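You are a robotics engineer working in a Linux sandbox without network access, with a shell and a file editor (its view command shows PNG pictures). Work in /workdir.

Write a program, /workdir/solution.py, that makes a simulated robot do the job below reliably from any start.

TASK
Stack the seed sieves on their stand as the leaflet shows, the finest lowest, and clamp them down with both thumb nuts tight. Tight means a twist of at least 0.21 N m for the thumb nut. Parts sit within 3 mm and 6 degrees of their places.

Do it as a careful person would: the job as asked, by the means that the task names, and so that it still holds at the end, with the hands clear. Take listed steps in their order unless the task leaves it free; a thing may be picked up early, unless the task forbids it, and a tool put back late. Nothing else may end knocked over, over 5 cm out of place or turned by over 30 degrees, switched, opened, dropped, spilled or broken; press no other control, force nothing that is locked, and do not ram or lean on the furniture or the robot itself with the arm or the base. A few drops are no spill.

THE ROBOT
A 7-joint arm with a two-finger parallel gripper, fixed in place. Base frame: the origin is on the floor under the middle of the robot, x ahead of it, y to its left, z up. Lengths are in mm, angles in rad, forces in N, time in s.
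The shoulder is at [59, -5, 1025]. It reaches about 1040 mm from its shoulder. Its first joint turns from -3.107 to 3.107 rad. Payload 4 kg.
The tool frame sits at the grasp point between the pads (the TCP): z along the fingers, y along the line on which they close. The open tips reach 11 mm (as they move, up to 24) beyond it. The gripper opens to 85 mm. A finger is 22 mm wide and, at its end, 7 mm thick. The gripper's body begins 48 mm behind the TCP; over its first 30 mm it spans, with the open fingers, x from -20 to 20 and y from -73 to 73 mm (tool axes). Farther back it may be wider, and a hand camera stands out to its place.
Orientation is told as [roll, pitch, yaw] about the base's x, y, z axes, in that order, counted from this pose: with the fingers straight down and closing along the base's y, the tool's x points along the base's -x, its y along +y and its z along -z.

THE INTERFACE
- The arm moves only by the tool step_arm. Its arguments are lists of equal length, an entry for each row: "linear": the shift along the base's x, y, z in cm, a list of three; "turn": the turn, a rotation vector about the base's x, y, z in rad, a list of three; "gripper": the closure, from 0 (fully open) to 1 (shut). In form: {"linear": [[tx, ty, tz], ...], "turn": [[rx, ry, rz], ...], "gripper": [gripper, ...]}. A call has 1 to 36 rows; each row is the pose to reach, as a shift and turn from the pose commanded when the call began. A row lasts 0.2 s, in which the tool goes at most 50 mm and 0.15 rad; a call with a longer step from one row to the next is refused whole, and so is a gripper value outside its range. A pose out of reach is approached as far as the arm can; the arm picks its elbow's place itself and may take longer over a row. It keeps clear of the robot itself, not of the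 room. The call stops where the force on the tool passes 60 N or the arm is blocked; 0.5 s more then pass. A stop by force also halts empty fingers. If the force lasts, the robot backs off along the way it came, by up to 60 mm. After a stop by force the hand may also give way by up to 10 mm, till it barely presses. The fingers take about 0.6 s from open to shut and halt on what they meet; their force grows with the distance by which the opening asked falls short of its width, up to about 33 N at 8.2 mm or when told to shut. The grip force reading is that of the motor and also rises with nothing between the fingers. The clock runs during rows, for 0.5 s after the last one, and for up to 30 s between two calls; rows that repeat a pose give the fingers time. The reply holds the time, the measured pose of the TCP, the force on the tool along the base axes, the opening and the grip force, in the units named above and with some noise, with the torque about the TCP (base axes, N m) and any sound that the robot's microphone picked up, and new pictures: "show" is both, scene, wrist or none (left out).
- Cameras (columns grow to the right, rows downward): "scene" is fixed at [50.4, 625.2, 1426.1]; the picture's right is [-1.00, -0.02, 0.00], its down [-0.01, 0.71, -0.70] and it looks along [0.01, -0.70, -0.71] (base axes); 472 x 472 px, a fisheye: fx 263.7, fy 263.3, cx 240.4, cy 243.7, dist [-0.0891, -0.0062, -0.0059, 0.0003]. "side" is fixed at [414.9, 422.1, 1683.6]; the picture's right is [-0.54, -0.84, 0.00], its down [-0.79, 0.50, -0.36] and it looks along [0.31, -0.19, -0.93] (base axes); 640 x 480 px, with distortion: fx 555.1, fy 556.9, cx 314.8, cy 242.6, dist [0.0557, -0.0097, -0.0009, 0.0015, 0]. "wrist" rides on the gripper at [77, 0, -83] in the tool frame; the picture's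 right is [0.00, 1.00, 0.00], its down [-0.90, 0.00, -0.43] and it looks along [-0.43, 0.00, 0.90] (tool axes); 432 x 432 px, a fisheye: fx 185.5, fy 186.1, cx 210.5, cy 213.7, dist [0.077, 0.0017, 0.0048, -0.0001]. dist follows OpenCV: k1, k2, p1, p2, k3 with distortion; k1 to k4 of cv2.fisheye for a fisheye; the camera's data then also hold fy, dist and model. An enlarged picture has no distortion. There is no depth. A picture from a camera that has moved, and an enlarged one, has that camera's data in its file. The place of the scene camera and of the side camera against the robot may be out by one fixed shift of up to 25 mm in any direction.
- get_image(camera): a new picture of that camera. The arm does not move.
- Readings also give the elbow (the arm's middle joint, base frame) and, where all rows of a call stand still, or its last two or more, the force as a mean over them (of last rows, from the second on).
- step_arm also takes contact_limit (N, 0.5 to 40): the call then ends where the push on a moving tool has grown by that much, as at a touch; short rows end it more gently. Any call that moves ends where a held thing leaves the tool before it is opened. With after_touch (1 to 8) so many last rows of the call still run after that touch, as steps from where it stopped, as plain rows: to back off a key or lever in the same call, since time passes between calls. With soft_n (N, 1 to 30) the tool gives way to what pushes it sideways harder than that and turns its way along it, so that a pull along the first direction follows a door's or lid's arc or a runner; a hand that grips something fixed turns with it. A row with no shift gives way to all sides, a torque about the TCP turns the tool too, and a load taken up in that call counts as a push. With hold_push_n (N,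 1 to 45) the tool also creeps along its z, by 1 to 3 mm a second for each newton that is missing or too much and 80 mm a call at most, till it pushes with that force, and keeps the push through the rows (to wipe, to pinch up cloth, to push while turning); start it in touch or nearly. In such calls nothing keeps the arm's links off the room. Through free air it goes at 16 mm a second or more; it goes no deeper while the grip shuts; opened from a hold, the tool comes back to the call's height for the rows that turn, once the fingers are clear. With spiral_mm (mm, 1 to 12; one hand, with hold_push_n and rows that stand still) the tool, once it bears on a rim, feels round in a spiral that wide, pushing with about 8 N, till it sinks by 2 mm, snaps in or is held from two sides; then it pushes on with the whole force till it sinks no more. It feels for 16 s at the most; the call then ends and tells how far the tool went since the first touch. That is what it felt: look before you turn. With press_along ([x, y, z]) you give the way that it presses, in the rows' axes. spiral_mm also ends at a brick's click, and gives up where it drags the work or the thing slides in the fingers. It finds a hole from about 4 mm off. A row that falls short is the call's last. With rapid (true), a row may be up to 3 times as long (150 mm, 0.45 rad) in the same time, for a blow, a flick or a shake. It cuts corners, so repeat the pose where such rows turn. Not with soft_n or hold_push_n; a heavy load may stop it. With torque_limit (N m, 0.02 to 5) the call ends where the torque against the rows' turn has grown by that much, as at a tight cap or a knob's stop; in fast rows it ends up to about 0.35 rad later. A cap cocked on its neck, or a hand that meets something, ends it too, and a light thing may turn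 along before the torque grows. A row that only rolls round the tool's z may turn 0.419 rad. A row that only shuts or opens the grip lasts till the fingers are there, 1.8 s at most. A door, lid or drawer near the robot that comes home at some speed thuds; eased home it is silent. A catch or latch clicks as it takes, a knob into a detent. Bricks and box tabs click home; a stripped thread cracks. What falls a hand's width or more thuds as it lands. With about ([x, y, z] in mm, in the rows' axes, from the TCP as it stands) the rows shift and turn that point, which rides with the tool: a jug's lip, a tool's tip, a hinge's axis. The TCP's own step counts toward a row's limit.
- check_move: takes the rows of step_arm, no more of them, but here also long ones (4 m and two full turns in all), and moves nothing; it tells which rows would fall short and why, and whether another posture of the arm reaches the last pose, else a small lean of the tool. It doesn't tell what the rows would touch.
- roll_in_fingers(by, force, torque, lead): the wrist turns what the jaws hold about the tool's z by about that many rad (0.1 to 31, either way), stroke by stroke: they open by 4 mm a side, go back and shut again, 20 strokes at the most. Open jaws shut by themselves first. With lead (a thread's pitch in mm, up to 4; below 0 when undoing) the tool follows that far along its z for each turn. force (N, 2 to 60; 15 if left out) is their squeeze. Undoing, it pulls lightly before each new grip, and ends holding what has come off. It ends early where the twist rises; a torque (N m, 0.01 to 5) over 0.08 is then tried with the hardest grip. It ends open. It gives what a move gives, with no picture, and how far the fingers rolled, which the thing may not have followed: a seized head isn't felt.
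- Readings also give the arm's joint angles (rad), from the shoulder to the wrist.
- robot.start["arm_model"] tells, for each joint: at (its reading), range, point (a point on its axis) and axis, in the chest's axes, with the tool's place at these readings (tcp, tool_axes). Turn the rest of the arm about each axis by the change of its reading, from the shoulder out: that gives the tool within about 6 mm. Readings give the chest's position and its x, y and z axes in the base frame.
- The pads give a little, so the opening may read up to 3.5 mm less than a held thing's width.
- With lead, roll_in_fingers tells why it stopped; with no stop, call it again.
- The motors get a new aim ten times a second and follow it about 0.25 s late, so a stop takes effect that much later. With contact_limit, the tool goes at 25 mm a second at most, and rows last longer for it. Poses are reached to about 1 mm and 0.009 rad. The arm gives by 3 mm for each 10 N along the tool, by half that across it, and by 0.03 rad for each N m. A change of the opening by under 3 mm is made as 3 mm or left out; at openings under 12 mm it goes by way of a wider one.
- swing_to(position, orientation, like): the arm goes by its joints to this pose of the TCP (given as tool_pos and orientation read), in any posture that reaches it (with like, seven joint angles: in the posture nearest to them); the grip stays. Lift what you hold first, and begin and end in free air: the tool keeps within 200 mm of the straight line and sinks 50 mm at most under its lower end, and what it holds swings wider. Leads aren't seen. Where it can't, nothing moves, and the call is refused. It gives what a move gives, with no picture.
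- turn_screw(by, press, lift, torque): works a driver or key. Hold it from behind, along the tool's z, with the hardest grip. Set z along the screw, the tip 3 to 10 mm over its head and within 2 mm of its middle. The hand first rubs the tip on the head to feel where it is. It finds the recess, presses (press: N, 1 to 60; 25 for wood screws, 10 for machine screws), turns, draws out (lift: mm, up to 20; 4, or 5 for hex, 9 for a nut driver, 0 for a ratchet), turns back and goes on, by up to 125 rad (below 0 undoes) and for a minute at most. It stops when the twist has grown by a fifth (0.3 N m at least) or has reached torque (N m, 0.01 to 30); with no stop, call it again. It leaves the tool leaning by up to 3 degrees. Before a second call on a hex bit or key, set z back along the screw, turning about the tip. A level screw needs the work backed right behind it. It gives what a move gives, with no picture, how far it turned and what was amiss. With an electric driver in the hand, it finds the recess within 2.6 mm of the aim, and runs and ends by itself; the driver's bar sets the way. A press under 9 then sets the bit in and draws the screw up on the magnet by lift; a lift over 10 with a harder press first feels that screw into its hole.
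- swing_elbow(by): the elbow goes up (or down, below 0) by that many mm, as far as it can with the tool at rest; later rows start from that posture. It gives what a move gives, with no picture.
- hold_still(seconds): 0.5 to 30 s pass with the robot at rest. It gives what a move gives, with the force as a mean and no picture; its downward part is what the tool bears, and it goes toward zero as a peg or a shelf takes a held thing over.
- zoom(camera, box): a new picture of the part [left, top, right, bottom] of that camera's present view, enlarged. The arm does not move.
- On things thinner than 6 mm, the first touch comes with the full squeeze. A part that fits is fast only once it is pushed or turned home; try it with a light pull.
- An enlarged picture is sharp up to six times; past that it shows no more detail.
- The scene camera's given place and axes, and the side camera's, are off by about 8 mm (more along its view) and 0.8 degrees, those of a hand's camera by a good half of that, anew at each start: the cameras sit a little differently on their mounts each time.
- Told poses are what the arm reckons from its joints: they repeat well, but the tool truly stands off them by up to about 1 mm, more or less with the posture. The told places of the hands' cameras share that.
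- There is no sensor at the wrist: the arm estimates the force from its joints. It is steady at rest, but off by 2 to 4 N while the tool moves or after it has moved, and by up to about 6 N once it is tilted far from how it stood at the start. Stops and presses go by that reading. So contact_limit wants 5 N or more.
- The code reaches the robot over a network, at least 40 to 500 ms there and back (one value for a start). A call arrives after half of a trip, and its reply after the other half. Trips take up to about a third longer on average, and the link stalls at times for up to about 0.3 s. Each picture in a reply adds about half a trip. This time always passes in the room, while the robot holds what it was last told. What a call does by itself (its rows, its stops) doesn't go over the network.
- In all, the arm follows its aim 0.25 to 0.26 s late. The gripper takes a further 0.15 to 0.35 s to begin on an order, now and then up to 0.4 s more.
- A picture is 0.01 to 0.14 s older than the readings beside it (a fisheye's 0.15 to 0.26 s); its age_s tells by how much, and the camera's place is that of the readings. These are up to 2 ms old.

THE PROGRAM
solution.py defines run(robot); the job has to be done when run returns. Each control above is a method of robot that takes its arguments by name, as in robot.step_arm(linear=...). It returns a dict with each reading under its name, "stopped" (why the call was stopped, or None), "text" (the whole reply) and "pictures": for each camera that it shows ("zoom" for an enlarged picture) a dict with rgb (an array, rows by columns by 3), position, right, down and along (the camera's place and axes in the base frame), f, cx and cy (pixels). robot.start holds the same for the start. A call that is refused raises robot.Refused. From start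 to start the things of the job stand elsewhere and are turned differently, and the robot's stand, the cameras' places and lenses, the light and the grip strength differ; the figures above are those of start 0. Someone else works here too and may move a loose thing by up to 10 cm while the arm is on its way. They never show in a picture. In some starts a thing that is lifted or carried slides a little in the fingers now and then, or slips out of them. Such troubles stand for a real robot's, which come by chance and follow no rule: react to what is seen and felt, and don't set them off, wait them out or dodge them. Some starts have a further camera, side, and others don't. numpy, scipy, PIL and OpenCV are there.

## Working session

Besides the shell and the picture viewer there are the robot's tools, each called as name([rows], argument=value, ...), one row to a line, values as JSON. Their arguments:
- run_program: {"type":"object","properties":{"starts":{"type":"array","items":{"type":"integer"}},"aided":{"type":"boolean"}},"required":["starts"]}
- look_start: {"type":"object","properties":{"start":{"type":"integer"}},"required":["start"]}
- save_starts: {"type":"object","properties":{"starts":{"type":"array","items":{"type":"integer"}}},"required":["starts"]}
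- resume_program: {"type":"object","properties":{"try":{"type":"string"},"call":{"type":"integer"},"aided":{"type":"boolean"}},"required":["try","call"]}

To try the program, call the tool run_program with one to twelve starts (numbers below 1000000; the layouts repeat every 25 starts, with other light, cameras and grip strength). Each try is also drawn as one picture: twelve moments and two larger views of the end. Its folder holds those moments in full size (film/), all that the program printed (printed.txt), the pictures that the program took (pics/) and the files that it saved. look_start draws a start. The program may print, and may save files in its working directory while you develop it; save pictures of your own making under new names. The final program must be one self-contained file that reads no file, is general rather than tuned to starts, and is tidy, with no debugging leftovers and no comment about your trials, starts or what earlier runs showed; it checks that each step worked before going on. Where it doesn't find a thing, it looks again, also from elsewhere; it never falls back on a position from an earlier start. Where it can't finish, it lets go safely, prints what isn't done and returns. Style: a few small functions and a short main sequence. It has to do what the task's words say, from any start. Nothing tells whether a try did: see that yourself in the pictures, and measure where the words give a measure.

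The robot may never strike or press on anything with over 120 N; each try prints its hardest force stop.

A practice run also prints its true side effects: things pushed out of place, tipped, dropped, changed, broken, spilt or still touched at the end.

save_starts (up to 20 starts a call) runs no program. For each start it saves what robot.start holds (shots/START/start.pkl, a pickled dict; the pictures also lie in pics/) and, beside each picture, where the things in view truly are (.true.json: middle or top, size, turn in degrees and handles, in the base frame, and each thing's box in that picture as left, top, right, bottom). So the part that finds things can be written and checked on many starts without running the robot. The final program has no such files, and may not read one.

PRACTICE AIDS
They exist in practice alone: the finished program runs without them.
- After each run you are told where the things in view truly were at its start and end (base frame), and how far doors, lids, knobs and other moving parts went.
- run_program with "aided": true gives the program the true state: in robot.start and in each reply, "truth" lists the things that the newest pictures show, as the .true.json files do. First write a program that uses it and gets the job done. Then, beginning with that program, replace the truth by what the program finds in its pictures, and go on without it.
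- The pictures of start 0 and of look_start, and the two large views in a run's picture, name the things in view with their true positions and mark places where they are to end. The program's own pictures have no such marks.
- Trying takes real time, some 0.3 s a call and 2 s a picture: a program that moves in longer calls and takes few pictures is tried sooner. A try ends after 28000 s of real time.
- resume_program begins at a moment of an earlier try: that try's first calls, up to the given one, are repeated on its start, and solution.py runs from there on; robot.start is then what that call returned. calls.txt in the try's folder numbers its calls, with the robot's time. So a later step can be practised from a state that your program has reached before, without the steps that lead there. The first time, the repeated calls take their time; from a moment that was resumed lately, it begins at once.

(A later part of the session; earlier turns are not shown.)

```bash
cd /workdir && cat src/a_base.py src/b_shapes.py src/c_see.py src/d_find.py
```

```text
"""Stack the seed sieves on their stand and clamp them down with both thumb nuts.

Everything is found with the hand camera, by fitting the edges of known shapes to its pictures.
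Poses are 4x4 matrices in the base frame. Lengths are in mm, angles in rad.
"""
from itertools import product

import cv2
import numpy as np
from numpy.linalg import inv, norm
from scipy import ndimage
from scipy.optimize import differential_evolution, least_squares
from scipy.spatial.transform import Rotation


class Trouble(Exception):
    """A step did not work."""


# ---------------------------------------------------------------- poses

def frame(shift=(0, 0, 0), turn=(0, 0, 0)):
    """The pose with this shift and rotation vector; rows of them give a stack of poses."""
    pose = np.zeros(np.broadcast_shapes(np.shape(shift), np.shape(turn))[:-1] + (4, 4))
    pose[..., :3, :3] = Rotation.from_rotvec(turn).as_matrix()
    pose[..., :3, 3], pose[..., 3, 3] = shift, 1
    return pose


def apply(pose, points):
    return np.asarray(points) @ pose[:3, :3].T + pose[:3, 3]


def raised(pose, height):
    return frame((0, 0, height)) @ pose


def wrap(angle):
    return (angle + np.pi) % (2 * np.pi) - np.pi


def distance(a, b):
    return norm(a[:3, 3] - b[:3, 3])


def tilt(pose):
    """How far the pose's z axis is from the vertical."""
    return np.arccos(min(1, abs(pose[2, 2])))


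def heading(pose):
    """The direction of the pose's x axis, seen from above."""
    return np.arctan2(pose[1, 0], pose[0, 0])


def level(pose):
    """The pose made upright, with its x axis over where it was."""
    return frame(pose[:3, 3], (0, 0, heading(pose)))


def tool_frame(position, yaw, lean=(0, 0, 0)):
    """Fingers down, the camera's side towards `yaw`, then leant by a level rotation vector."""
    return frame(position, lean) @ frame(turn=(0, 0, yaw)) @ frame(turn=(np.pi, 0, 0))


def yaw_and_lean(tool):
    lean = np.array([tool[1, 2], -tool[0, 2], 0]) / np.sinc(tilt(tool) / np.pi)
    return heading(frame(turn=-lean) @ tool), lean


# ---------------------------------------------------------------- shapes

class Box:
    """A solid between limits along x, y and z."""

    def __init__(self, *limits):
        self.low, self.high = np.sort(np.array(limits, float)).T

    def excess(self, points):
        """How far the points lie beyond each pair of limits; below 0 between them."""
        return np.maximum(self.low - points, points - self.high)

    def contains(self, points):
        return (self.excess(points) < -.1).all(-1)

    def gap(self, points):
        """The distance to the nearest of the points; below 0 if one lies inside."""
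        excess = self.excess(points)
        return (norm(np.maximum(excess, 0), axis=-1) + np.minimum(excess.max(-1), 0)).min()

    def grid(self, steps):
        """Points on the solid's faces."""
        axes = [np.linspace(a, b, int((b - a) / s) + 2) for a, b, s in zip(self.low, self.high, steps)]
        points = np.stack(np.meshgrid(*axes), -1).reshape(-1, 3)
        return points[((points == self.low) | (points == self.high)).any(1)]

    def surface(self, step):
        return self.grid([step] * 3)

    def outline(self, eye):
        return np.zeros((0, 2, 3))


class Tube(Box):
    """A solid between two radii and two heights, round an upright axis at x."""

    def __init__(self, radii, heights, x=0):
        super().__init__(radii, (-3.2, 3.2), heights)
        self.axis = np.array([x, 0., 0])

    def excess(self, points):
        x, y, z = np.moveaxis(points - self.axis, -1, 0)
        radius = np.hypot(x, y)
        return np.stack([np.maximum(self.low[0] - radius if self.low[0] else -np.inf, radius - self.high[0]),
                         np.maximum(self.low[2] - z, z - self.high[2])], -1)

    def surface(self, step):
        radius, angle, z = self.grid([step, step / self.high[0], step]).T
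        return np.c_[radius * np.cos(angle), radius * np.sin(angle), z] + self.axis

    def outline(self, eye):
        """The two straight flanks that it shows to an eye."""
        x, y, _ = eye - self.axis
        radius, length = self.high[0], self.high[2] - self.low[2]
        if np.hypot(x, y) < radius + 10 or length < 10:
            return super().outline(eye)
        angles = np.arctan2(y, x) + np.arccos(radius / np.hypot(x, y)) * np.array([-1, 1])
        feet = np.c_[radius * np.cos(angles), radius * np.sin(angles), [self.low[2]] * 2] + self.axis
        return np.concatenate([line(foot, foot + [0, 0, length], 8) for foot in feet])


def line(start, end, count):
    """An edge, as pairs of a point on it and a point a little further along."""
    share = (np.arange(count)[:, None, None] + [[.5], [.51]]) / count
    return np.add(start, share * np.subtract(end, start))


def circle(radius, z, count, x=0):
    angle = line([0], [2 * np.pi], count)[..., 0]
    return np.stack([x + radius * np.cos(angle), radius * np.sin(angle), z + 0 * angle], -1)


def rectangle(x, y, z, along, across):
    corners = [(x, y, z), (-x, y, z), (-x, -y, z), (x, -y, z)]
    return np.concatenate([line(corners[i - 1], corners[i], along if i % 2 else across) for i in range(4)])


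def tilts(*angles, ways=8):
    """Upright, and tipped by each of these angles in all directions."""
    ways = np.arange(ways) * 2 * np.pi / ways
    return [frame()] + [frame(turn=(a * np.cos(w), a * np.sin(w), 0)) for a in angles for w in ways]


def yaws(count):
    return [frame(turn=(0, 0, np.pi * i / count)) for i in range(count)]


class Shape:
    """A thing's solids, the edges that show, the ways it may lie, the doubt of a first find, and where its colour shows."""

    def __init__(self, solids, edges=(), lies=(), doubt=(3, 3, 3, .15, .15, .001), skin=()):
        self.solids, self.lies, self.doubt = solids, lies, np.array(doubt)
        self.edges, self.skin = (np.concatenate([np.zeros((0, 2, 3)), *lines]) for lines in (edges, skin))
        self.points = np.concatenate([solid.surface(3) for solid in solids])
        self.size = norm(self.points, axis=1).max()


RIM = [circle(29, 15, 48), circle(26.85, 15, 48)]
WALL = [circle(28, 15, 24), circle(25.5, 9, 24), circle(25.5, 2, 24)]
PAN = Shape([Tube((25.9, 29), (-14, 15)), Tube((0, 28), (-15, -11))], RIM + [circle(25.9, -11, 24)], tilts(.3), skin=WALL)
SIEVE = Shape([Tube((25.9, 29), (-9, 15)), Tube((0, 25.5), (-15, -7))], RIM + [circle(29, -9, 32)], tilts(.3), skin=WALL)
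LID = Shape([Tube((0, 28.9), (-6, -2.1)), Tube((0, 25.5), (-12, -6)), Tube((0, 12.9), (-2.1, 11))],
            [circle(12, 12, 36), circle(12.9, -.8, 24), circle(28.9, -2.1, 40)], tilts(.3))
NUT = Shape([Tube((4.2, 13.7), (-4.4, 8)), Tube((4.2, 9), (-8, -4.4))],
            [circle(13.75, 8, 36), circle(4.2, 8, 28), circle(13.7, -4.4, 28)], tilts(.5, .9, ways=12),
            (3, 3, 3, .25, .25, .001), [circle(13.7, z, 24) for z in (0, 4)])
BAR = Shape([Box((-72, 72), (-11.7, 11.7), (-6, 6))],
            [rectangle(72, 11.7, z, 20, 6) for z in (-6, 6)] + [circle(5.1, z, 16, x) for x in (-56, 56) for z in (-6, 6)],
            [yaw @ frame(turn=lie) for yaw in yaws(45) for lie in ((0, 0, 0), (0, .28, 0), (0, -.28, 0), (.5, 0, 0), (-.5, 0, 0))],
            (5, 3, 4, .25, .12, .04))
STUDS = (-56, 56)
STAND = Shape([Box((-74.5, 74.5), (-49.5, 49.5), (0, 16)), Tube((31.7, 36), (16, 22.5))]
              + [Tube(radii, heights, x) for x in STUDS for radii, heights in (((0, 7), (16, 161)), ((0, 4), (161, 184)))],
              [rectangle(74.5, 49.5, 16, 14, 10), circle(31.7, 22.5, 32), circle(29.7, 16, 32)]
              + [circle(radius, z, 24, x) for x in STUDS for radius, z in ((7, 161), (3.03, 185))],
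              yaws(45), (3, 3, 2, .001, .001, .04))
BOARD = Shape([Box((-270, 270), (-155, 155), (-8, 0))] + [Box((x - 4, x + 4), (75, 125), (0, 10)) for x in (-35, 35)],
              [rectangle(270, 155, 0, 50, 30)], doubt=(10, 10, 15, .001, .001, .02))
AROUND_BOARD = Shape([Box((-330, 330), (-230, 240), (-9, -8)), Box((-400, -285), (60, 300), (-8, 60))]
                     + [Box((-300, 300), (222 + .27 * z, 223 + .27 * z), (z, z + 20)) for z in range(0, 240, 20)])


def fingertip(opening):
    """How far the fingertips reach beyond the tool's centre point."""
    return np.sqrt(57 ** 2 - (opening / 2 - 6) ** 2) - 33


def hand_solids(opening):
    """The hand in the tool frame; the last solid is the camera."""
    pad, tip, link = opening / 2, fingertip(opening), 62 + .15 * opening
    fingers = [Box((-x, x), (side * pad, side * (pad + y)), (tip - back, tip - front)) for side in (-1, 1)
               for x, y, back, front in ((11, 7, 37, 0), (11, 11, 42, 6), (20, 32, 64, 42))]
    return fingers + [Box((-20, 20), (-link, link), (-100, -45)), Tube((0, 37.5), (-170, -100)), Tube((0, 47), (-310, -170)),
                      Box((-55, -32), (-18, 18), (-117, -80)), Box((35, 77), (-45, 45), (-163, -140)),
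                      Box((35, 98), (-15, 15), (-123, -80))]


# ---------------------------------------------------------------- seeing

COLOURS = {'grey': (.34, .33, .32), 'blue': (.19, .31, .5), 'green': (.23, .48, .28), 'yellow': (.5, .37, .13), 'red': (.62, .21, .17)}


def camera_frame(picture):
    axes = np.c_[picture['right'], picture['down'], picture['along']]
    return frame(picture['position'], Rotation.from_matrix(axes).as_rotvec())


def sample(image, pixels):
    """The image's values at rows of pixel positions; 0 outside it."""
    return cv2.remap(image, np.ascontiguousarray(pixels, np.float32), None, cv2.INTER_LINEAR)


def edge_field(image, faint=60):
    """Each pixel's edge as a vector of twice its normal's angle, with a length that levels off at 1."""
    x, y = (cv2.Sobel(np.log(image + 25), -1, *order, scale=16) for order in ((1, 0), (0, 1)))
    field = np.dstack([(x * x - y * y).sum(-1), (2 * x * y).sum(-1)])
    return field / (np.hypot(field[..., :1], field[..., 1:]) + faint)


class View:
    """An enlarged picture of the hand camera, and where the tool was when it was taken."""

    def __init__(self, picture, arm):
        self.arm, self.hand = arm, hand_solids(arm.width)[:-1]
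        self.tool = camera_frame(picture) @ inv(arm.told_mount)
        self.focal, self.centre = picture['f'], np.array([picture['cx'], picture['cy']])
        self.image = cv2.GaussianBlur(picture['rgb'].astype(np.float32), (0, 0), .7)
        self.field = edge_field(self.image)

    @property
    def camera(self):
        return self.tool @ self.arm.mount

    def project(self, points):
        seen = apply(inv(self.camera), points)
        return seen[..., :2] / np.maximum(seen[..., 2:], 1) * self.focal + self.centre

    def frames(self, pixels):
        return ((pixels > 3) & (pixels < np.array(self.image.shape[1::-1]) - 4)).all(-1)

    def free(self):
        """A mask of the pixels that the hand does not cover."""
        size = np.array(self.image.shape[1::-1])
        pixels = (np.mgrid[:24, :24].T.reshape(-1, 2) + .5) * size / 24
        ends = apply(self.camera, np.c_[(pixels - self.centre) / self.focal, np.ones(len(pixels))] * 160)
        clear = in_sight(ends, self.camera[:3, 3], [(self.hand, self.tool)])
        return cv2.resize(clear.reshape(24, 24).astype(np.uint8), size, interpolation=cv2.INTER_NEAREST)

    def trace(self, edges):
        """Where edges lie in the picture, and their normals there."""
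        pixels = self.project(edges)
        normals = (pixels[..., 1, ::-1] - pixels[..., 0, ::-1]) * [1, -1]
        return pixels[..., 0, :], normals / (norm(normals, axis=-1, keepdims=True) + 1e-12)

    def scale(self, point):
        """Pixels per mm at a point."""
        return self.focal / max(1, apply(inv(self.camera), point)[2])

    def sees(self, points, things):
        """Which points lie in the picture and are hidden neither by the hand nor by these things."""
        seen = self.frames(self.project(points))
        blockers = [(self.hand, self.tool)] + [(shape.solids, pose) for shape, pose in things]
        seen[seen] = in_sight(points[seen], self.camera[:3, 3], blockers)
        return seen

    def visible(self, shape, pose, others):
        """The edges of the shape that show."""
        eye = apply(inv(pose), self.camera[:3, 3])
        edges = np.concatenate([shape.edges] + [solid.outline(eye) for solid in shape.solids])
        return edges[self.sees(apply(pose, edges[:, 0]), [(shape, pose), *others])]

    def match(self, edges, reach):
        """For each edge point the nearest strong edge within `reach` pixels, its normal, and whether there is one."""
        pixels, normals = self.trace(edges)
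        offsets = np.arange(-reach - 1, reach + 1.1, .5)
        across = pixels[:, None] + offsets[:, None] * normals[:, None]
        colours = sample(self.image, across)
        slope = norm(colours[:, 2:] - colours[:, :-2], axis=-1)
        aligned = agreement(sample(self.field, across[:, 2:-2]), normals[:, None])
        before, peak, after = slope[:, :-2], slope[:, 1:-1], slope[:, 2:]
        worth = (peak >= before) & (peak > after) & (aligned > .25) & self.frames(across[:, 2:-2])
        worth = worth * np.sqrt(peak) * np.exp(-(offsets[2:-2] / reach) ** 2)
        best = np.arange(len(edges)), worth.argmax(1)
        fraction = (after - before)[best] / (2 * peak - before - after + 1e-6)[best] / 4
        return pixels + (offsets[2:-2][best[1]] + fraction.clip(-.25, .25))[:, None] * normals, normals, worth[best] > 0


def agreement(field, normals):
    x, y = normals[..., 0], normals[..., 1]
    return field[..., 0] * (x * x - y * y) + field[..., 1] * 2 * x * y


def in_sight(points, eye, blockers):
    """Which points the eye sees past these solids."""
    rays = eye - points
    steps = np.r_[np.geomspace(.6, 20, 12), np.arange(24, 420, 5)][:, None] / norm(rays, axis=1)[:, None, None]
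    path = points[:, None] + np.minimum(steps, 1) * rays[:, None]
    clear = np.ones(len(points), bool)
    for solids, pose in blockers:
        local = apply(inv(pose), path)
        for solid in solids:
            clear &= ~solid.contains(local).any(1)
    return clear


def shown(shape, pose, views, others):
    pairs = [(view, view.visible(shape, pose, others)) for view in views]
    return [(view, edges) for view, edges in pairs if len(edges) > 5]


def search(shape, pose, views, spread, others):
    """Random search, coarse to fine, for the pose near this one whose edges lie best on those in the views."""
    pairs, random = shown(shape, pose, views, others), np.random.default_rng(0)
    mean, scatter = np.zeros(6), np.diag(spread ** 2)
    widest = max(spread[:3].max(), spread[3:].max() * shape.size / 2)
    for blur in np.geomspace(widest / 2.5, .3, 9):
        steps = random.multivariate_normal(mean, scatter, 250)
        poses = pose @ frame(steps[:, :3], steps[:, 3:])
        scores = np.zeros(len(steps))
        for view, edges in pairs:
            sigma = np.clip(blur * view.scale(pose[:3, 3]), .5, 25)
            field = cv2.GaussianBlur(view.field, (0, 0), sigma) * np.hypot(sigma, 1.5)
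            moved = edges.reshape(-1, 3) @ poses[:, :3, :3].transpose(0, 2, 1) + poses[:, None, :3, 3]
            pixels, normals = view.trace(moved.reshape(len(steps), -1, 2, 3))
            scores += agreement(sample(field, pixels), normals).sum(1)
        best = steps[np.argsort(-scores)[:25]]
        mean, scatter = best.mean(0), np.cov(best.T) + scatter * .1
    return pose @ frame(mean[:3], mean[3:])


def polish(shape, pose, views, spread, others):
    """Fit the pose to the nearest edges; also gives the share of the visible edges that were found."""
    pairs, step = shown(shape, pose, views, others), np.zeros(6)
    if not pairs:
        return pose, 0

    def misses(step):
        at = pose @ frame(step[:3], step[3:])
        return np.concatenate([((view.project(apply(at, edges[:, 0])) - pixels) * normals).sum(1)[found]
                               for (view, edges), (pixels, normals, found) in zip(pairs, matches)] + [step / spread])

    for reach in (4, 3, 2.5, 2):
        matches = [view.match(apply(pose @ frame(step[:3], step[3:]), edges), reach) for view, edges in pairs]
        step = least_squares(misses, step, x_scale=spread, loss='soft_l1', f_scale=.5, max_nfev=8).x
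    return pose @ frame(step[:3], step[3:]), np.sum(np.abs(misses(step)[:-6]) < 1.2) / sum(len(e) for _, e in pairs)


def locate(shape, guess, views, spread, others=()):
    """The shape's pose near a guess and how well it fits (0 to 1); spread is the guess's doubt in its own axes."""
    spread = np.array(spread, float)
    return polish(shape, search(shape, guess, views, spread, others), views, spread, others)


def recognise(shape, guess, views, others, good):
    """Like locate, for a loose part: where the fit is poor, other tilts are tried too."""
    best = locate(shape, guess, views, shape.doubt, others)
    for lie in tilts(.5, .9):
        if best[1] < good:
            best = max(best, locate(shape, level(guess) @ lie, views, shape.doubt, others), key=lambda fit: fit[1])
    return best


def colour(shape, pose, views, others):
    """The name of a thing's colour; None for a shape whose colour tells nothing."""
    if not len(shape.skin):
        return None
    points = apply(pose, shape.skin[:, 0])
    seen = np.concatenate([sample(view.image, view.project(points)[None])[0][view.sees(points, [(shape, pose), *others])]
                           for view in views])
    seen = seen[seen.min(1) < 235] + 1
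    shares = np.median(seen / seen.sum(1, keepdims=True), axis=0) if len(seen) else COLOURS['grey']
    return min(COLOURS, key=lambda name: norm(np.subtract(shares, COLOURS[name])))


# ---------------------------------------------------------------- searching

VOLUME = np.array([(-330., -230, -9), (330, 240, 48)])  # the space searched, in the board's frame
CELL = np.array([1.5, 1.5, 3])
GROUNDS = (-8, 0, 10)  # heights of the mat, the board and its strips


def fisheye_pixels(lens, points):
    """Where points in the camera's frame lie in its whole picture."""
    off = np.hypot(points[..., :1], points[..., 1:2]) + 1e-9
    angle = np.arctan2(off, points[..., 2:])
    bent = angle * np.polyval([*lens['dist'][::-1], 1], angle ** 2)
    return points[..., :2] / off * bent * [lens['f'], lens['fy']] + [lens['cx'], lens['cy']]


def match_board(picture):
    """The board in a whole picture, as wood with green mat around it; its y points away from the robot."""
    red, green, _ = cv2.GaussianBlur(picture['rgb'].astype(np.float32), (0, 0), 1).transpose(2, 0, 1)
    greenness = np.clip(10 * (green - red) / (green + red + 30), -.5, 1)
    camera = camera_frame(picture)
    bands = np.concatenate([rectangle(270 + x, 155 + y, 0, 14, 6)[:, 0] for x, y in ((6, 8), (8, 28), (-8, -8), (-30, -30))])

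    def poses(u, v, depth, yaw):
        return frame(camera[:3, 3] + np.c_[u * depth, v * depth, -depth], np.c_[0 * yaw, 0 * yaw, yaw])

    def misfit(values):
        seen = inv(camera) @ poses(*values)
        found = sample(greenness, fisheye_pixels(picture, bands @ seen[:, :3, :3].transpose(0, 2, 1) + seen[:, None, :3, 3]))
        outside, inside = np.split(found, 2, axis=1)
        return np.maximum(inside, 0).mean(1) - outside.mean(1) + .3 * inside.mean(1)

    best = differential_evolution(misfit, [(-1, 1), (-1, 1), (300, 750), (-1, 3.2)], strategy='rand1bin', popsize=100, maxiter=200,
                                  seed=0, polish=False, vectorized=True, updating='deferred')
    board = poses(*best.x)[0]
    return board @ frame(turn=(0, 0, np.pi * (board[:2, 1] @ board[:2, 3] < 0))), -best.fun


def edge_volume(views, board):
    """The edges that the views agree on, in level slices over the board."""
    shape = np.round((VOLUME[1] - VOLUME[0]) / CELL).astype(int) + 1
    total, count = np.zeros((*shape[::-1], 2), np.float32), np.zeros(shape[::-1], np.float32)
    for (view, free), layer in product([(view, view.free()) for view in views], range(shape[2])):
        lens = np.c_[np.eye(3, 2) * view.focal, [*view.centre, 1]]
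        plane = (inv(view.camera) @ board @ frame(VOLUME[0] + [0, 0, layer * CELL[2]]))[:3, [0, 1, 3]]
        warp = dict(M=lens @ plane * [*CELL[:2], 1], dsize=shape[:2].tolist(), flags=cv2.INTER_LINEAR | cv2.WARP_INVERSE_MAP)
        seen = cv2.erode(cv2.warpPerspective(free, **warp), None)
        left, top, width, height = cv2.boundingRect(seen)
        if width:
            part = np.s_[top:top + height, left:left + width]
            total[layer][part] += edge_field(cv2.warpPerspective(view.image, **warp)[part], 150) * seen[part][..., None]
            count[layer] += seen
    return ndimage.gaussian_filter(total / np.maximum(count, 1)[..., None], (0, .7, .7, 0))


def candidates(shape, volume, board, count):
    """The poses on or beside the board in which the shape's edges match the volume best."""
    pad = 60
    volume = np.pad(volume, ((0, 0), (pad, pad), (pad, pad), (0, 0))).transpose(3, 0, 1, 2).copy()
    rows, columns = np.array(volume.shape[2:]) - 2 * pad
    best, which, poses = np.zeros((rows, columns), np.float32), np.zeros((rows, columns), int), []
    for lie in shape.lies:
        edges = apply(lie, shape.edges)
        edges = edges[in_sight(edges[:, 0], np.array([0, 0, 1e4]), [(shape.solids, lie)])][::2]
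        angles = 2 * np.arctan2(*(edges[:, 1] - edges[:, 0]).T[1::-1])
        for ground in GROUNDS:
            height = ground - apply(lie, shape.points)[:, 2].min()
            cells = np.round((edges[:, 0] + [0, 0, height - VOLUME[0, 2]]) / CELL).astype(int) + [pad, pad, 0]
            score = np.zeros_like(best)
            for (x, y, z), angle in zip(cells, angles):
                if z < volume.shape[1]:
                    window = volume[:, z, y:y + rows, x:x + columns]
                    score -= window[0] * np.float32(np.cos(angle) / len(cells)) + window[1] * np.float32(np.sin(angle) / len(cells))
            which[score > best] = len(poses)
            best = np.maximum(best, score)
            poses.append(raised(lie, height))
    peaks = np.argwhere((best == ndimage.maximum_filter(best, 15)) & (best > 0))
    peaks = sorted(map(tuple, peaks), key=lambda peak: -best[peak])[:count]
    return [board @ frame([*(VOLUME[0, :2] + CELL[:2] * peak[::-1]), 0]) @ poses[which[peak]] for peak in peaks]
```

```bash
cd /workdir && cat src/e_arm.py src/f_parts.py src/g_job.py
```

```text
# ---------------------------------------------------------------- the arm

UPPER_ARM, FOREARM, WRIST = 421, 314, 309.5
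FULL_OPENING = 85


class Arm:
    """The arm with its gripper and camera."""

    def __init__(self, robot):
        start = robot.start
        self.robot, self.opening, self.lens = robot, FULL_OPENING, start['pictures']['wrist']
        self.shoulder = start['chest position'] + np.multiply(start['arm_model']['point'][0], [1, 1, 0]) @ start['chest axes']
        self.read(start)
        self.mount = self.told_mount = inv(self.pose) @ camera_frame(self.lens)

    def read(self, reply):
        turn = Rotation.from_euler('xyz', reply['orientation']).as_rotvec()
        self.pose = frame(reply['tool_pos'], turn) @ frame(turn=(0, np.pi, 0))
        self.width, self.roll = reply['grip_width'], reply['joint angles'][6]

    def do(self, control, **arguments):
        """Call one of the robot's controls; gives the reason if it was stopped."""
        try:
            reply = control(**arguments)
        except self.robot.Refused as why:
            raise Trouble(why)
        self.read(reply)
        return reply['stopped']

    def bearing(self, pose):
        x, y, _ = pose[:3, 3] - self.shoulder
        return np.arctan2(y, x)

    def twist(self, tool):
        """About how far the last joint is from its middle at this pose."""
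        return abs(wrap(heading(tool) - self.bearing(tool)))

    def reaches(self, tool, spare=2):
        """Whether the arm, elbow up, is long enough for the pose and its wrist bends far enough."""
        x, y, z = apply(tool, [0, 0, -WRIST]) - self.shoulder
        out, span = np.hypot(x, y), norm([x, y, z]) + spare
        if span >= UPPER_ARM + FOREARM:
            return False
        droop = np.arccos(min(1, (FOREARM ** 2 + span ** 2 - UPPER_ARM ** 2) / (2 * FOREARM * span)))
        forearm = np.array([x, y, out * np.tan(np.arctan2(z, out) - droop)])
        return forearm @ tool[:3, 2] > np.cos(2) * norm(forearm)

    def near(self, tool, spare=3):
        """The pose, drawn towards the shoulder until it is within reach."""
        inward = frame([-np.cos(self.bearing(tool)), -np.sin(self.bearing(tool)), 0])
        for _ in range(400):
            if self.reaches(tool, spare):
                break
            tool = inward @ tool
        return tool

    def follow(self, goal, rows=1, **options):
        """Go straight to a pose, the wrist turning the way that keeps it in range; gives the reason if it was stopped."""
        (yaw, lean), (end_yaw, end_lean) = yaw_and_lean(self.pose), yaw_and_lean(goal)
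        start, shift, turn = self.pose[:3, 3], goal[:3, 3] - self.pose[:3, 3], wrap(end_yaw - yaw)
        roll = self.roll + turn - wrap(self.bearing(goal) - self.bearing(self.pose))
        turn += wrap(roll) - roll
        rows = int(max(rows, 1 + norm(shift) / 40, 1 + (abs(turn) + norm(end_lean - lean)) / .13))
        path = [tool_frame(start + t * shift, yaw + t * turn, lean + t * (end_lean - lean)) for t in np.linspace(0, 1, rows + 1)]
        for poses in np.array_split(path[1:] + [goal], 1 + rows // 22):
            turns = Rotation.from_matrix(poses[:, :3, :3] @ self.pose[:3, :3].T).as_rotvec()
            stopped = self.do(self.robot.step_arm, linear=((poses - self.pose)[:, :3, 3] / 10).tolist(), turn=turns.tolist(),
                              gripper=[1 - self.opening / FULL_OPENING] * len(poses), **options)
            if stopped:
                return stopped

    def move(self, goal, **options):
        stopped = self.follow(goal, **options)
        if stopped or distance(self.pose, goal) > 5:
            raise Trouble(stopped or 'the arm fell short')

    def descend(self, goal):
        """Move slowly, and stop at a touch."""
        self.move(goal, contact_limit=10)

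    def settle(self, goal):
        for _ in range(4):
            if distance(self.pose, goal) > .3:
                self.move(goal)

    def grip(self, opening):
        self.opening = min(opening, FULL_OPENING)
        self.do(self.robot.step_arm, linear=[[0, 0, 0]] * 2, turn=[[0, 0, 0]] * 2, gripper=[1 - self.opening / FULL_OPENING] * 2)

    def holds(self):
        return self.opening == 0 and self.width > 8

    def face(self, bearing):
        """Swing up high to a bearing, into the plain posture with the elbow up."""
        self.move(raised(self.pose, max(0, self.shoulder[2] + 100 - self.pose[2, 3])))
        position = self.shoulder + [450 * np.cos(bearing), 450 * np.sin(bearing), 100]
        self.do(self.robot.swing_to, position=position.tolist(), orientation=[0, 0, float(wrap(bearing - np.pi))],
                like=[float(wrap(bearing)), .3, 0, 1.4, 0, 1.4, 0])

    def aim(self, eye, lean):
        """Bring the camera to a point, with the fingers leant away from the robot."""
        bearing = self.bearing(frame(eye))
        tool = tool_frame(eye, bearing, (lean * np.sin(bearing), -lean * np.cos(bearing), 0))
        self.move(self.near(tool @ frame(-self.mount[:3, 3])))

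    def picture(self):
        return self.robot.get_image(camera='wrist')['pictures']['wrist']

    def look(self, pose, radius):
        """An enlarged view of what lies within a radius of a pose."""
        seen = apply(inv(self.pose @ self.mount), pose[:3, 3])
        half, last = max(20, np.arctan(radius / norm(seen)) * self.lens['f']), len(self.lens['rgb']) - 1
        middle = fisheye_pixels(self.lens, seen).clip(0, last)
        box = np.r_[middle - half, middle + half].clip(0, last).astype(int).tolist()
        return View(self.robot.zoom(camera='wrist', box=box)['pictures']['zoom'], self)


# ---------------------------------------------------------------- the parts

SPARE = 12  # how much wider than a part the fingers open


def spins(count):
    return [frame(turn=(0, 0, 2 * np.pi * i / count)) for i in range(count)]


def holds(width, height, offsets=(0,), sides=(0,), rises=(0, 2), pitches=np.linspace(-.6, .6, 13), rolls=(0,)):
    """Ways to grip a part across its y at this height over its middle: a cost, the tool's pose, and whether the pads lie flat."""
    choices = np.array(list(product(offsets, sides, rises, pitches, rolls)), float)
    offset, side, rise, pitch, roll = choices.T[..., None]
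    x, y, z = np.eye(3)
    tools = (frame(offset * x + side * y + height * z, pitch * y) @ frame(turn=(np.pi + roll) * x)
             @ frame((6 + width / 2 * np.abs(np.sin(roll)) - rise - fingertip(width)) * z))
    flat = roll.ravel() == 0
    return list(zip(np.abs(choices) @ [.04, .5, .6, 10, 15] + 6 * ~flat, tools, flat))


class Kind:
    """How a part is handled: it sinks by `entry` into its seat, then stands `proud` of its place, and fits in so many turns."""

    def __init__(self, shape, width, holds, entry, proud=0, turns=36):
        self.shape, self.width, self.holds, self.entry, self.proud, self.spins = shape, width, holds, entry, proud, spins(turns)


PANS = Kind(PAN, 58, holds(58, 8), 7)
SIEVES = Kind(SIEVE, 58, holds(58, 8), 6)
LIDS = Kind(LID, 26, holds(26, 6.5), 6)
BARS = Kind(BAR, 24, holds(24, 3, range(-45, 46, 15))
            + holds(24, 3, range(-60, 61, 20), (-4, 0, 4), (0, 2, 4, 6), (-.2, 0, .2), np.linspace(-.82, .82, 42)), 24, turns=2)
NUTS = Kind(NUT, 27.5, holds(27.5, 1.6), 4.5, proud=7.5)


class Part:
    """A loose part, and its place in the stand's frame."""

    def __init__(self, name, kind, colour, height, x=0):
        self.name, self.kind, self.shape, self.colour = name, kind, kind.shape, colour
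        self.place, self.pose = frame((x, 0, height)), None
        self.handled = self.done = False


def leaflet():
    """The parts in the order in which they go on, the finest sieve lowest."""
    sieves = [Part(f'{colour} sieve', SIEVES, colour, 55 + 24 * i) for i, colour in enumerate(('blue', 'green', 'yellow', 'red'))]
    nuts = [Part(f'{which} thumb nut', NUTS, 'yellow', 181, x) for which, x in zip(('first', 'second'), STUDS)]
    return [Part('catch pan', PANS, 'grey', 31), *sieves, Part('lid', LIDS, None, 148), Part('clamp bar', BARS, None, 167), *nuts]


# ---------------------------------------------------------------- the bench

FOUND = .6  # the share of a thing's edges that must show
CRUISE = 205  # what is carried stays this high over the board
STAND_MARKS = np.array([(STUDS[0], 0, 185), (STUDS[1], 0, 185), (0, 0, 20)])


class Bench:
    """Where the things are, and the ways to find that out."""

    def __init__(self, arm):
        self.arm, self.parts, self.random = arm, leaflet(), np.random.default_rng(0)
        self.board = self.stand = self.load = self.held = None

    def loose(self):
        return [part for part in self.parts if not part.done and part is not self.load]

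    def things(self, but=None):
        """The shapes and poses of the stand and the parts, as far as they are known."""
        parts = [part for part in self.parts if part is not but and part is not self.load and part.pose is not None]
        things = [(part.shape, self.stand @ part.place if part.done else part.pose) for part in parts]
        if self.load and self.load is not but:
            things.append((self.load.shape, self.arm.pose @ self.held))
        return things if but is STAND else things + [(STAND, self.stand)]

    def target(self, part):
        """Where a part is let go."""
        return raised(self.stand @ part.place, part.kind.proud)

    def way_up(self, tool):
        """Two poses: as far straight over this one as the arm reaches, and where the fingers and their load clear everything."""
        points = np.r_[[[0, 0, 25]], apply(self.held, self.load.shape.points)] if self.load else [[0, 0, 25]]
        climb = self.board[2, 3] + CRUISE - apply(tool, points)[:, 2].min()
        poses = [raised(tool, height) for height in np.linspace(climb, 0, 20)]
        return next((pose for pose in poses if self.arm.reaches(pose)), tool), self.arm.near(poses[0])

    def rise(self):
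        for pose in self.way_up(self.arm.pose):
            if pose[2, 3] > self.arm.pose[2, 3] + 3:
                self.arm.move(pose)

    def travel(self, tool):
        self.rise()
        self.arm.move(self.way_up(tool)[1])

    def find_board(self):
        """Look round until two pictures agree on the board."""
        arm = self.arm
        for bearing in arm.bearing(match_board(arm.lens)[0]) + np.array([0, .7, -.7, 1.4, -1.4, 2.1, -2.1]):
            arm.face(bearing)
            finds = []
            for side in (-70, 70):
                arm.aim(apply(frame(arm.shoulder, (0, 0, bearing)), [570, side, 230]), .35)
                finds.append(match_board(arm.picture()))
            (other, score), (self.board, _) = sorted(finds, key=lambda find: find[1])
            if score > .3 and distance(other, self.board) < 50:
                return
        raise Trouble('the board is not in sight')

    def overview(self):
        """Views of the whole board from four points, which differ a little each time."""
        views = []
        for x, y in (-120, -100), (120, -100), (120, 40), (-120, 40):
            self.arm.aim(apply(self.board, [x, y, 400] + self.random.uniform(-25, 25, 3)), .15)
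            views += [self.arm.look(self.board @ frame(tile), 142) for tile in product((-195, 0, 195), (-100, 100), [0])]
        return views

    def scan(self, views):
        self.board = level(locate(BOARD, self.board, views, BOARD.doubt)[0])
        return edge_volume(views, self.board)

    def find_stand(self, views, volume):
        guesses = candidates(STAND, volume, self.board, 3) + [self.stand] * (self.stand is not None)
        stand, fit = max((locate(STAND, guess, views, STAND.doubt) for guess in guesses), key=lambda found: found[1])
        if fit < .35:
            raise Trouble('the stand is not in sight')
        reverse = self.stand is not None and stand[:, 0] @ self.stand[:, 0] < 0
        self.stand = level(stand) @ frame(turn=(0, 0, np.pi * reverse))

    def find_parts(self, shapes, views, volume):
        """Give each loose part of these shapes the best fit of its colour."""
        fits = {part: .45 for part in self.loose() if part.shape in shapes}
        places = [self.target(part) for part in fits if part.handled]
        for rank, guess in enumerate(places + candidates(shapes[0], volume, self.board, 16), -len(places)):
            close, others = [view for view in views if view.frames(view.project(guess[:3, 3]))], self.things()
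            if min(fits.values(), default=1) > .72 or not close or rank >= 0 and any(covers(*other, guess) for other in others):
                continue
            pose, fit = recognise(shapes[0], guess, close, others, .65)
            name = colour(shapes[0], pose, close, others)
            part = min((part for part in fits if part.colour == name), key=fits.get, default=None)
            if part and fit > fits[part]:
                part.pose, fits[part] = pose if fit > FOUND else guess, fit

    def stand_views(self):
        return [self.arm.look(self.stand @ frame(mark), radius) for mark, radius in zip(STAND_MARKS, (30, 30, 105))]

    def calibrate(self):
        """Find the camera's true place on the hand, from views of the stand in five poses."""
        arm, bearing, groups = self.arm, self.arm.bearing(self.stand), []
        turns = sorted(wrap(heading(self.stand) - bearing + np.pi / 4 * np.arange(1, 8, 2)), key=abs)[:3]
        tools = [tool_frame(apply(self.stand, [0, 0, 240]), bearing + turn) for turn in sorted(turns)]
        tools += [tool_frame(apply(self.stand, [0, 0, 150]), bearing + turns[0], (lean * np.cos(bearing), lean * np.sin(bearing), 0))
                  @ frame((0, 0, -130)) for lean in (-.45, .45)]
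        for tool in tools:
            arm.move(arm.near(tool))
            groups.append(self.stand_views())

        def poses(x):
            return arm.told_mount @ frame(x[:3], x[3:6]), self.stand @ frame(x[6:9], (0, 0, x[9]))

        def misses(x):
            mount, stand = poses(x)
            return np.r_[np.ravel([apply(views[0].tool @ mount @ pose, STAND_MARKS) - apply(stand, STAND_MARKS)
                                   for views, pose in zip(groups, seen)]), x[:3] / 20, x[3:6] / .05]

        for spread in (6, 1):
            seen = [inv(views[0].camera) @ locate(STAND, self.stand, views, spread * np.array([1, 1, 1, .004, .004, .007]))[0]
                    for views in groups]
            fit = least_squares(misses, np.zeros(10), loss='soft_l1', f_scale=.5, x_scale='jac')
            arm.mount, self.stand = poses(fit.x)
        if np.percentile(np.abs(fit.fun), 75) > 1:
            arm.mount = arm.told_mount
            raise Trouble('the views of the stand do not agree')

    def survey(self):
        """Find the stand and all loose parts anew; the first time, the camera is calibrated too."""
        views = self.overview()
        volume = self.scan(views)
        self.find_stand(views, volume)
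        if self.arm.mount is self.arm.told_mount:
            self.calibrate()
            volume = self.scan(views)
        self.board[2, 3] = self.stand[2, 3]
        for part in self.loose():
            part.pose = None
        for shapes in [LID], [SIEVE, PAN], [BAR], [NUT]:
            self.find_parts(shapes, views, volume)

    def check_stand(self):
        stand, fit = locate(STAND, self.stand, self.stand_views(), (2, 2, .1, .001, .001, .02), self.things(STAND))
        if fit < .5:
            raise Trouble('the stand is not where it was')
        self.stand = level(stand)

    def inspect(self, part):
        """Measure a part's pose from two sides."""
        if part.pose is None:
            raise Trouble('it is not in sight')
        views = []
        for turn in (-1, 1):
            self.travel(tool_frame(part.pose[:3, 3], self.arm.bearing(part.pose) + turn))
            views.append(self.arm.look(part.pose, part.shape.size + 20))
        part.pose, fit = recognise(part.shape, part.pose, views, self.things(part), .78)
        if fit < FOUND or colour(part.shape, part.pose, views, self.things(part)) != part.colour:
            raise Trouble('it is not where it was')

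    def seated(self, part, proud=0):
        """Whether the part was last seen in its place, or at most so much over it."""
        x, y, z = (part.pose - self.stand @ part.place)[:3, 3]
        return norm([x, y, z - np.clip(z, 0, proud)]) < 2.5 and tilt(part.pose) < .09

    def inspect_load(self):
        """Measure how the part sits in the fingers."""
        if not self.arm.holds():
            raise Trouble('it is not in the fingers')
        shape, pose = self.load.shape, self.arm.pose @ self.held
        view = self.arm.look(pose, shape.size + 15)
        pose, fit = locate(shape, pose, [view], (3, .5, 3, .02, .1, .01), self.things(self.load))
        if fit < FOUND:
            raise Trouble('it sits badly in the fingers')
        self.held = inv(view.tool) @ pose


def covers(shape, pose, other):
    """Whether the other pose's middle lies in or right over a thing."""
    x, y, z = (apply(pose, shape.points) - other[:3, 3]).T
    return ((np.hypot(x, y) < 8) & (np.abs(z) < 40)).any()
```

```bash
cd /workdir && cat src/h_work.py dev/debug.py
```

```text
# ---------------------------------------------------------------- the work

TRIES = 8
TIGHT = (.25, .33)  # N m: the twist that counts as tight, and a last pull beyond it


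def crowding(tool, solids, clouds):
    """A cost that grows steeply as the hand's solids come near any of these clouds of points."""
    clouds = [apply(inv(tool), cloud) for cloud in clouds if len(cloud)]
    return sum((4 / max(.1, 1.5 + min(solid.gap(cloud) for solid in solids))) ** 2 for cloud in clouds)


def around(clouds, pose, radius, flare=0):
    """The clouds' points inside an upright cone over a pose."""
    return [cloud[norm(cloud[:, :2] - pose[:2, 3], axis=1) < radius + flare * (cloud[:, 2] - pose[2, 3])] for cloud in clouds]


class Job(Bench):
    """The handling of the parts."""

    def choose(self, options, part, limit):
        """The cheapest of these (cost, tool pose, ...) that is in reach and has room on its way down, or None."""
        arm, width = self.arm, part.kind.width
        solids = hand_solids(width + SPARE)
        tips = solids[:4] + hand_solids(width)[:4]
        options = [(cost + 2 * tilt(tool) + 6 * abs(tool[2, 1]) + .3 * arm.twist(tool), tool, *rest) for cost, tool, *rest in options
                   if tool[2, 2] < -np.cos(.7) and arm.twist(tool) < 2.3 and arm.reaches(tool)]
        clouds = [apply(pose, shape.points) for shape, pose in self.things(part) + [(BOARD, self.board), (AROUND_BOARD, self.board)]]
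        best, choice, nearby = np.inf, None, {}
        for cost, tool, *rest in sorted(options, key=lambda option: option[0]):
            cell = tuple(np.round(tool[:3, 3], -1))
            if cost < best and cell not in nearby:
                nearby[cell] = around(clouds, frame(cell), width / 2 + 40)
            if cost < best and crowding(tool, tips, nearby[cell]) < min(limit, best - cost):
                close, (bend, top) = around(clouds, tool, 100, 1.5), self.way_up(tool)
                poses = [tool, *np.linspace(bend, top, 5)[1:-1]] if distance(bend, top) > 10 else [tool]
                squeeze = max(crowding(pose, solids + tips, close) for pose in poses)
                if squeeze < min(limit, best - cost):
                    best, choice = cost + squeeze, (tool, *rest)
        return choice

    def approach(self, tool, short):
        """Go over a pose and come down to so many mm above it."""
        self.travel(tool)
        bend, top = self.way_up(tool)
        if distance(bend, top) > 10 and distance(bend, tool) > short:
            self.arm.descend(bend)
        self.arm.descend(self.arm.near(raised(tool, short)))

    def plan_pick(self, part):
        return self.choose([(cost, part.pose @ spin @ hold, hold, flat)
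                            for spin, (cost, hold, flat) in product(part.kind.spins, part.kind.holds)], part, 20)

    def pick(self, part):
        """Lift a part; tells whether the pads lie flat on it."""
        arm, kind, choice = self.arm, part.kind, self.plan_pick(part)
        if not choice:
            raise Trouble('the hand cannot get at it')
        tool, hold, flat = choice
        arm.grip(kind.width + SPARE)
        self.approach(tool, 40)
        pose, fit = locate(part.shape, part.pose, [arm.look(part.pose, part.shape.size + 15)], (1, 1, 1, .03, .03, .01), self.things(part))
        if fit < .5 or distance(pose, part.pose) > 5:
            raise Trouble('it is not where it was')
        arm.follow(tool, rows=20, contact_limit=6)
        if distance(arm.pose, tool) > 4:
            raise Trouble('something is in the way')
        arm.grip(0)
        if abs(arm.width - kind.width) > 5:
            arm.grip(kind.width + SPARE)
            raise Trouble('the fingers did not take it')
        self.load, self.held, part.handled = part, inv(hold), True
        self.rise()
        return flat

    def release(self):
        part = self.load
        part.pose, self.load = self.arm.pose @ self.held, None
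        self.arm.grip(part.kind.width + SPARE)
        self.rise()

    def spots(self, part):
        """The points of the board that are clearest of everything and easy to reach, with their costs."""
        points = np.concatenate([apply(pose, shape.points) for shape, pose in self.things(part) + [(BOARD, self.board)]])
        points, size = points[points[:, 2] > self.board[2, 3] + 3], part.shape.size
        spots = apply(self.board, list(product(np.linspace(size - 255, 255 - size, 15), np.linspace(size - 140, 60, 7), [0])))
        rooms = [norm(points[:, :2] - spot[:2], axis=1).min() - size for spot in spots]
        spots = [(100 / room + norm(spot - self.arm.pose[:3, 3]) / 300, spot) for room, spot in zip(rooms, spots)
                 if room > 8 and self.arm.reaches(tool_frame(spot + [0, 0, 100], 0), 30)]
        return sorted(spots, key=lambda spot: spot[0])[:8]

    def plan_park(self, part):
        options, spots = [], self.spots(part)
        for spin, pitch in product(spins(12), np.linspace(-.6, .6, 13)):
            tool = spin @ frame(turn=(0, np.pi + pitch, 0))
            pose = tool @ self.held
            foot = [*pose[:2, 3], apply(pose, part.shape.points)[:, 2].min() - 2]
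            options += [(cost + 10 * tilt(pose), frame(spot - foot) @ tool) for cost, spot in spots]
        return self.choose(options, part, 5)

    def park(self, part):
        """Set the part down on the board, to be taken afresh."""
        choice = self.plan_park(part)
        if not choice:
            raise Trouble('there is no room to put it down')
        self.approach(choice[0], 12)
        self.arm.follow(raised(choice[0], -10), rows=20, contact_limit=6)
        self.release()
        part.pose = level(part.pose)
        part.pose[2, 3] = self.board[2, 3] - part.shape.points[:, 2].min()

    def seat(self, part, spin):
        """Lower the part into its seat; where it stands on an edge, try a little to the side."""
        arm, clear = self.arm, part.kind.entry + 3
        self.check_stand()
        arm.descend(raised(self.target(part) @ spin @ inv(self.held), clear + 5))
        self.inspect_load()
        for nudge in (0, 0, 0), (1.2, 0, 0), (-1.2, 0, 0), (0, 1.2, 0), (0, -1.2, 0), (2.4, 0, 0), (-2.4, 0, 0):
            goal = self.target(part) @ spin @ frame(nudge)
            tool = goal @ inv(self.held)
            arm.settle(raised(tool, clear))
            arm.follow(raised(tool, -2), rows=20, contact_limit=6)
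            self.inspect_load()
            if (arm.pose @ self.held - goal)[2, 3] < 2:
                return self.release()
            arm.move(raised(arm.pose, clear))
        raise Trouble('it does not go into its seat')

    def plan_seat(self, part):
        return self.choose([(0, self.target(part) @ spin @ inv(self.held), spin) for spin in part.kind.spins], part, 1.6)

    def put(self, part):
        """Put the part in its place if the hold allows it, else down on the board."""
        self.inspect_load()
        choice = self.plan_seat(part)
        if not choice:
            return self.park(part)
        self.travel(choice[0])
        self.seat(part, choice[1])

    def tighten(self, nut):
        """Screw a nut down until the twist rises."""
        arm, height = self.arm, (nut.pose - self.stand @ nut.place)[2, 3] + 19
        arm.grip(nut.kind.width + 14)
        self.travel(tool_frame(nut.pose[:3, 3], arm.bearing(nut.pose)))
        self.check_stand()
        tool = tool_frame(apply(self.stand @ nut.place, [0, 0, height]), arm.bearing(nut.pose))
        arm.descend(tool)
        arm.settle(tool)
        for _ in range(6):
            stopped = arm.do(arm.robot.roll_in_fingers, by=20, force=15, torque=TIGHT[0], lead=1.25)
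            if stopped:
                break
        if 'twist' not in str(stopped):
            raise Trouble(stopped or 'it does not come tight')
        arm.do(arm.robot.roll_in_fingers, by=1, force=15, torque=TIGHT[1], lead=1.25)
        nut.pose = self.stand @ nut.place

    def draw_stand_near(self):
        """Where the upright hand would not reach a stud, draw the stand a little closer by that post."""
        arm = self.arm
        for post in (self.stand @ frame((x, 0, 0), (0, 0, np.pi * (x < 0))) for x in STUDS):
            top = tool_frame(apply(post, [0, 0, 215]), 0)
            if arm.reaches(top):
                continue
            pull = arm.near(top, 15)[:3, 3] - top[:3, 3]
            pull = frame(pull * min(1, 45 / norm(pull)))
            tools = [post @ frame((0, 0, 130), (0, -lean, 0)) @ tool_frame((0, 0, 18), 0) for lean in np.arange(0, .6, .02)]
            tool = next((tool for tool in tools if arm.reaches(tool, 8)), tools[-1])
            arm.grip(34)
            self.travel(tool)
            arm.descend(tool)
            arm.grip(0)
            arm.follow(pull @ tool, rows=20)
            arm.grip(34)
            self.stand = frame((arm.pose - tool)[:3, 3] * [1, 1, 0]) @ self.stand
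            self.rise()
            self.check_stand()

    def recover(self):
        """Get clear, find everything again and put down what is still in the fingers."""
        if not self.arm.holds():
            self.load = None
            self.arm.grip(max(self.arm.opening, 40))
        self.rise()
        self.survey()
        if self.load:
            self.park(self.load)

    def advance(self, part):
        """Look where a part is, and do the next thing that it needs."""
        self.inspect(part)
        if not self.seated(part, part.kind.proud):
            if part.kind is BARS and not part.handled:
                self.draw_stand_near()
            if self.pick(part):
                self.put(part)
            else:
                self.park(part)
        else:
            if part.kind is NUTS:
                self.tighten(part)
                self.inspect(part)
            part.done = self.seated(part)

    def fit(self, part):
        """Bring a part to its place, starting afresh after any trouble."""
        lost = part.pose is None
        for _ in range(TRIES):
            try:
                if lost:
                    self.recover()
                lost = False
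                self.advance(part)
            except Trouble as why:
                print(f'{part.name}: {why}')
                lost = True
            if part.done:
                return
        raise Trouble(f'the {part.name} did not get to its place')


def run(robot):
    job = Job(Arm(robot))
    try:
        job.find_board()
        for part in job.parts:
            job.fit(part)
        print('The sieves are stacked and both thumb nuts are tight.')
    except Trouble as why:
        print(f'Stopped: {why}. Not done:', ', '.join(part.name for part in job.parts if not part.done))


# ---- development log
import pickle as _pk, time as _time, traceback as _tb
np.set_printoptions(suppress=True, precision=1, linewidth=200)
_LOG = open('log.txt', 'w'); _REC = open('fits.pkl', 'wb'); _S = dict(n=0, pic=0, clock=0, truth=[], last={}, label='', k=0)
_NAMES = {id(globals()[n]): n for n in 'PAN SIEVE LID NUT BAR STAND BOARD'.split()}
def _log(*a): print(f"[{_S['n']:3d} {_S['clock']:5.0f}]", *a, file=_LOG, flush=True)
def _rv(T): return np.r_[T[:3, 3], np.degrees(Rotation.from_matrix(T[:3, :3]).as_rotvec())]
class _Robot:
    def __init__(s, r): s._r = r; s.start = r.start; s.Refused = r.Refused
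    def __getattr__(s, name):
        def call(**kw):
            r = getattr(s._r, name)(**kw); _S['n'] += 1; _S['clock'] = r.get('clock', _S['clock'])
            if r.get('truth'): _S['truth'] = r['truth']
            if 'tool_pos' in r: _S['last'] = r
            if r.get('stopped') or r.get('heard') or name == 'roll_in_fingers':
                _log('   ', name, (r.get('stopped') or '')[:70], r.get('heard', ''), r.get('fingers rolled', ''), r.get('tool_pos'), 'F', r.get('ft_force'), 'w', r.get('grip_width'))
            return r
        return call
def _err(pose):
    T = [t for t in _S['truth'] if 'centre' in t and t['name'] not in ('sieve stand', 'sieve board')]
    if not T: return ''
    t = min(T, key=lambda t: norm(pose[:3, 3] - t['centre']))
    return f"err {pose[:3, 3] - t['centre']} true tilt {t['tilt']} {t['name']}"
def _fit(f):
    def g(shape, guess, views, *a):
        _S['k'] += 1
        try: pose, q = f(shape, guess, views, *a)
        finally: _S['k'] -= 1
        if _S['k'] == 0 and _S['label'] not in ('survey', 'calibrate'):
            _S['pic'] += 1
            _log(f"  fit#{_S['pic']}", _S['label'], _NAMES[id(shape)], f'q {q:.2f} moved', _rv(inv(guess) @ pose), f'tilt {np.degrees(tilt(pose)):.1f}', '' if shape is STAND else _err(pose))
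            others = a[0] if f.__name__ == 'recognise' else a[1]
            _pk.dump(dict(i=_S['pic'], label=_S['label'], shape=_NAMES[id(shape)], guess=guess, pose=pose, q=q, mount=views[0].arm.mount, truth=_S['truth'],
                          spread=None if f.__name__ == 'recognise' else a[0], others=[(_NAMES[id(s)], p) for s, p in others],
                          views=[(v.jpg, v.tool, v.focal, v.centre, v.width) for v in views]), _REC); _REC.flush()
        return pose, q
    return g
locate = _fit(locate); recognise = _fit(recognise)
_vi = View.__init__
def _vinit(s, picture, arm):
    _vi(s, picture, arm); s.width = arm.width
    s.jpg = cv2.imencode('.jpg', picture['rgb'], [1, 97, cv2.IMWRITE_JPEG_SAMPLING_FACTOR, cv2.IMWRITE_JPEG_SAMPLING_FACTOR_444])[1]
View.__init__ = _vinit
def _hook(name):
    f = getattr(Job, name)
    def g(self, *a):
        old, _S['label'] = _S['label'], name; t = _time.process_time()
        if name in ('advance', 'park', 'tighten', 'recover'): _log(name.upper(), *[p.name for p in a], 'j', np.round(_S['last'].get('joint angles', []), 1))
        try: r = f(self, *a)
        except Trouble as e:
            if not getattr(e, 'told', 0): e.told = 1; _log('!!! TROUBLE in', name, e)
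            raise
        finally: _S['label'] = old
        if name == 'calibrate': _log('mount', _rv(inv(self.arm.told_mount) @ self.arm.mount), 'stand', _rv(self.stand))
        if name == 'survey':
            _log(f'survey {_time.process_time() - t:.0f}s', [(p.name[:5], None if p.pose is None else p.pose[:3, 3].round().tolist()) for p in self.loose()])
        if name == 'plan_pick' and r: _log('  hold', _rv(r[1] @ frame(turn=(np.pi, 0, 0))), 'flat', r[2], f'{_time.process_time() - t:.0f}s')
        if name == 'pick': _log('  width', self.arm.width, 'force', _S['last'].get('grasp_force'))
        if name == 'inspect': _log('  off place', (inv(self.stand @ a[0].place) @ a[0].pose)[:3, 3])
        if name == 'inspect_load': _log('  over target', (inv(self.target(self.load)) @ self.arm.pose @ self.held)[:3, 3], 'F', _S['last'].get('ft_force'))
        return r
    setattr(Job, name, g)
for _n in 'advance park tighten recover calibrate survey plan_pick pick inspect inspect_load check_stand seat draw_stand_near find_board put'.split(): _hook(_n)
_run = run
def run(robot):
    try: _run(_Robot(robot))
    except Exception: _log(_tb.format_exc()); raise
    _log('END cpu', round(_time.process_time()))
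```

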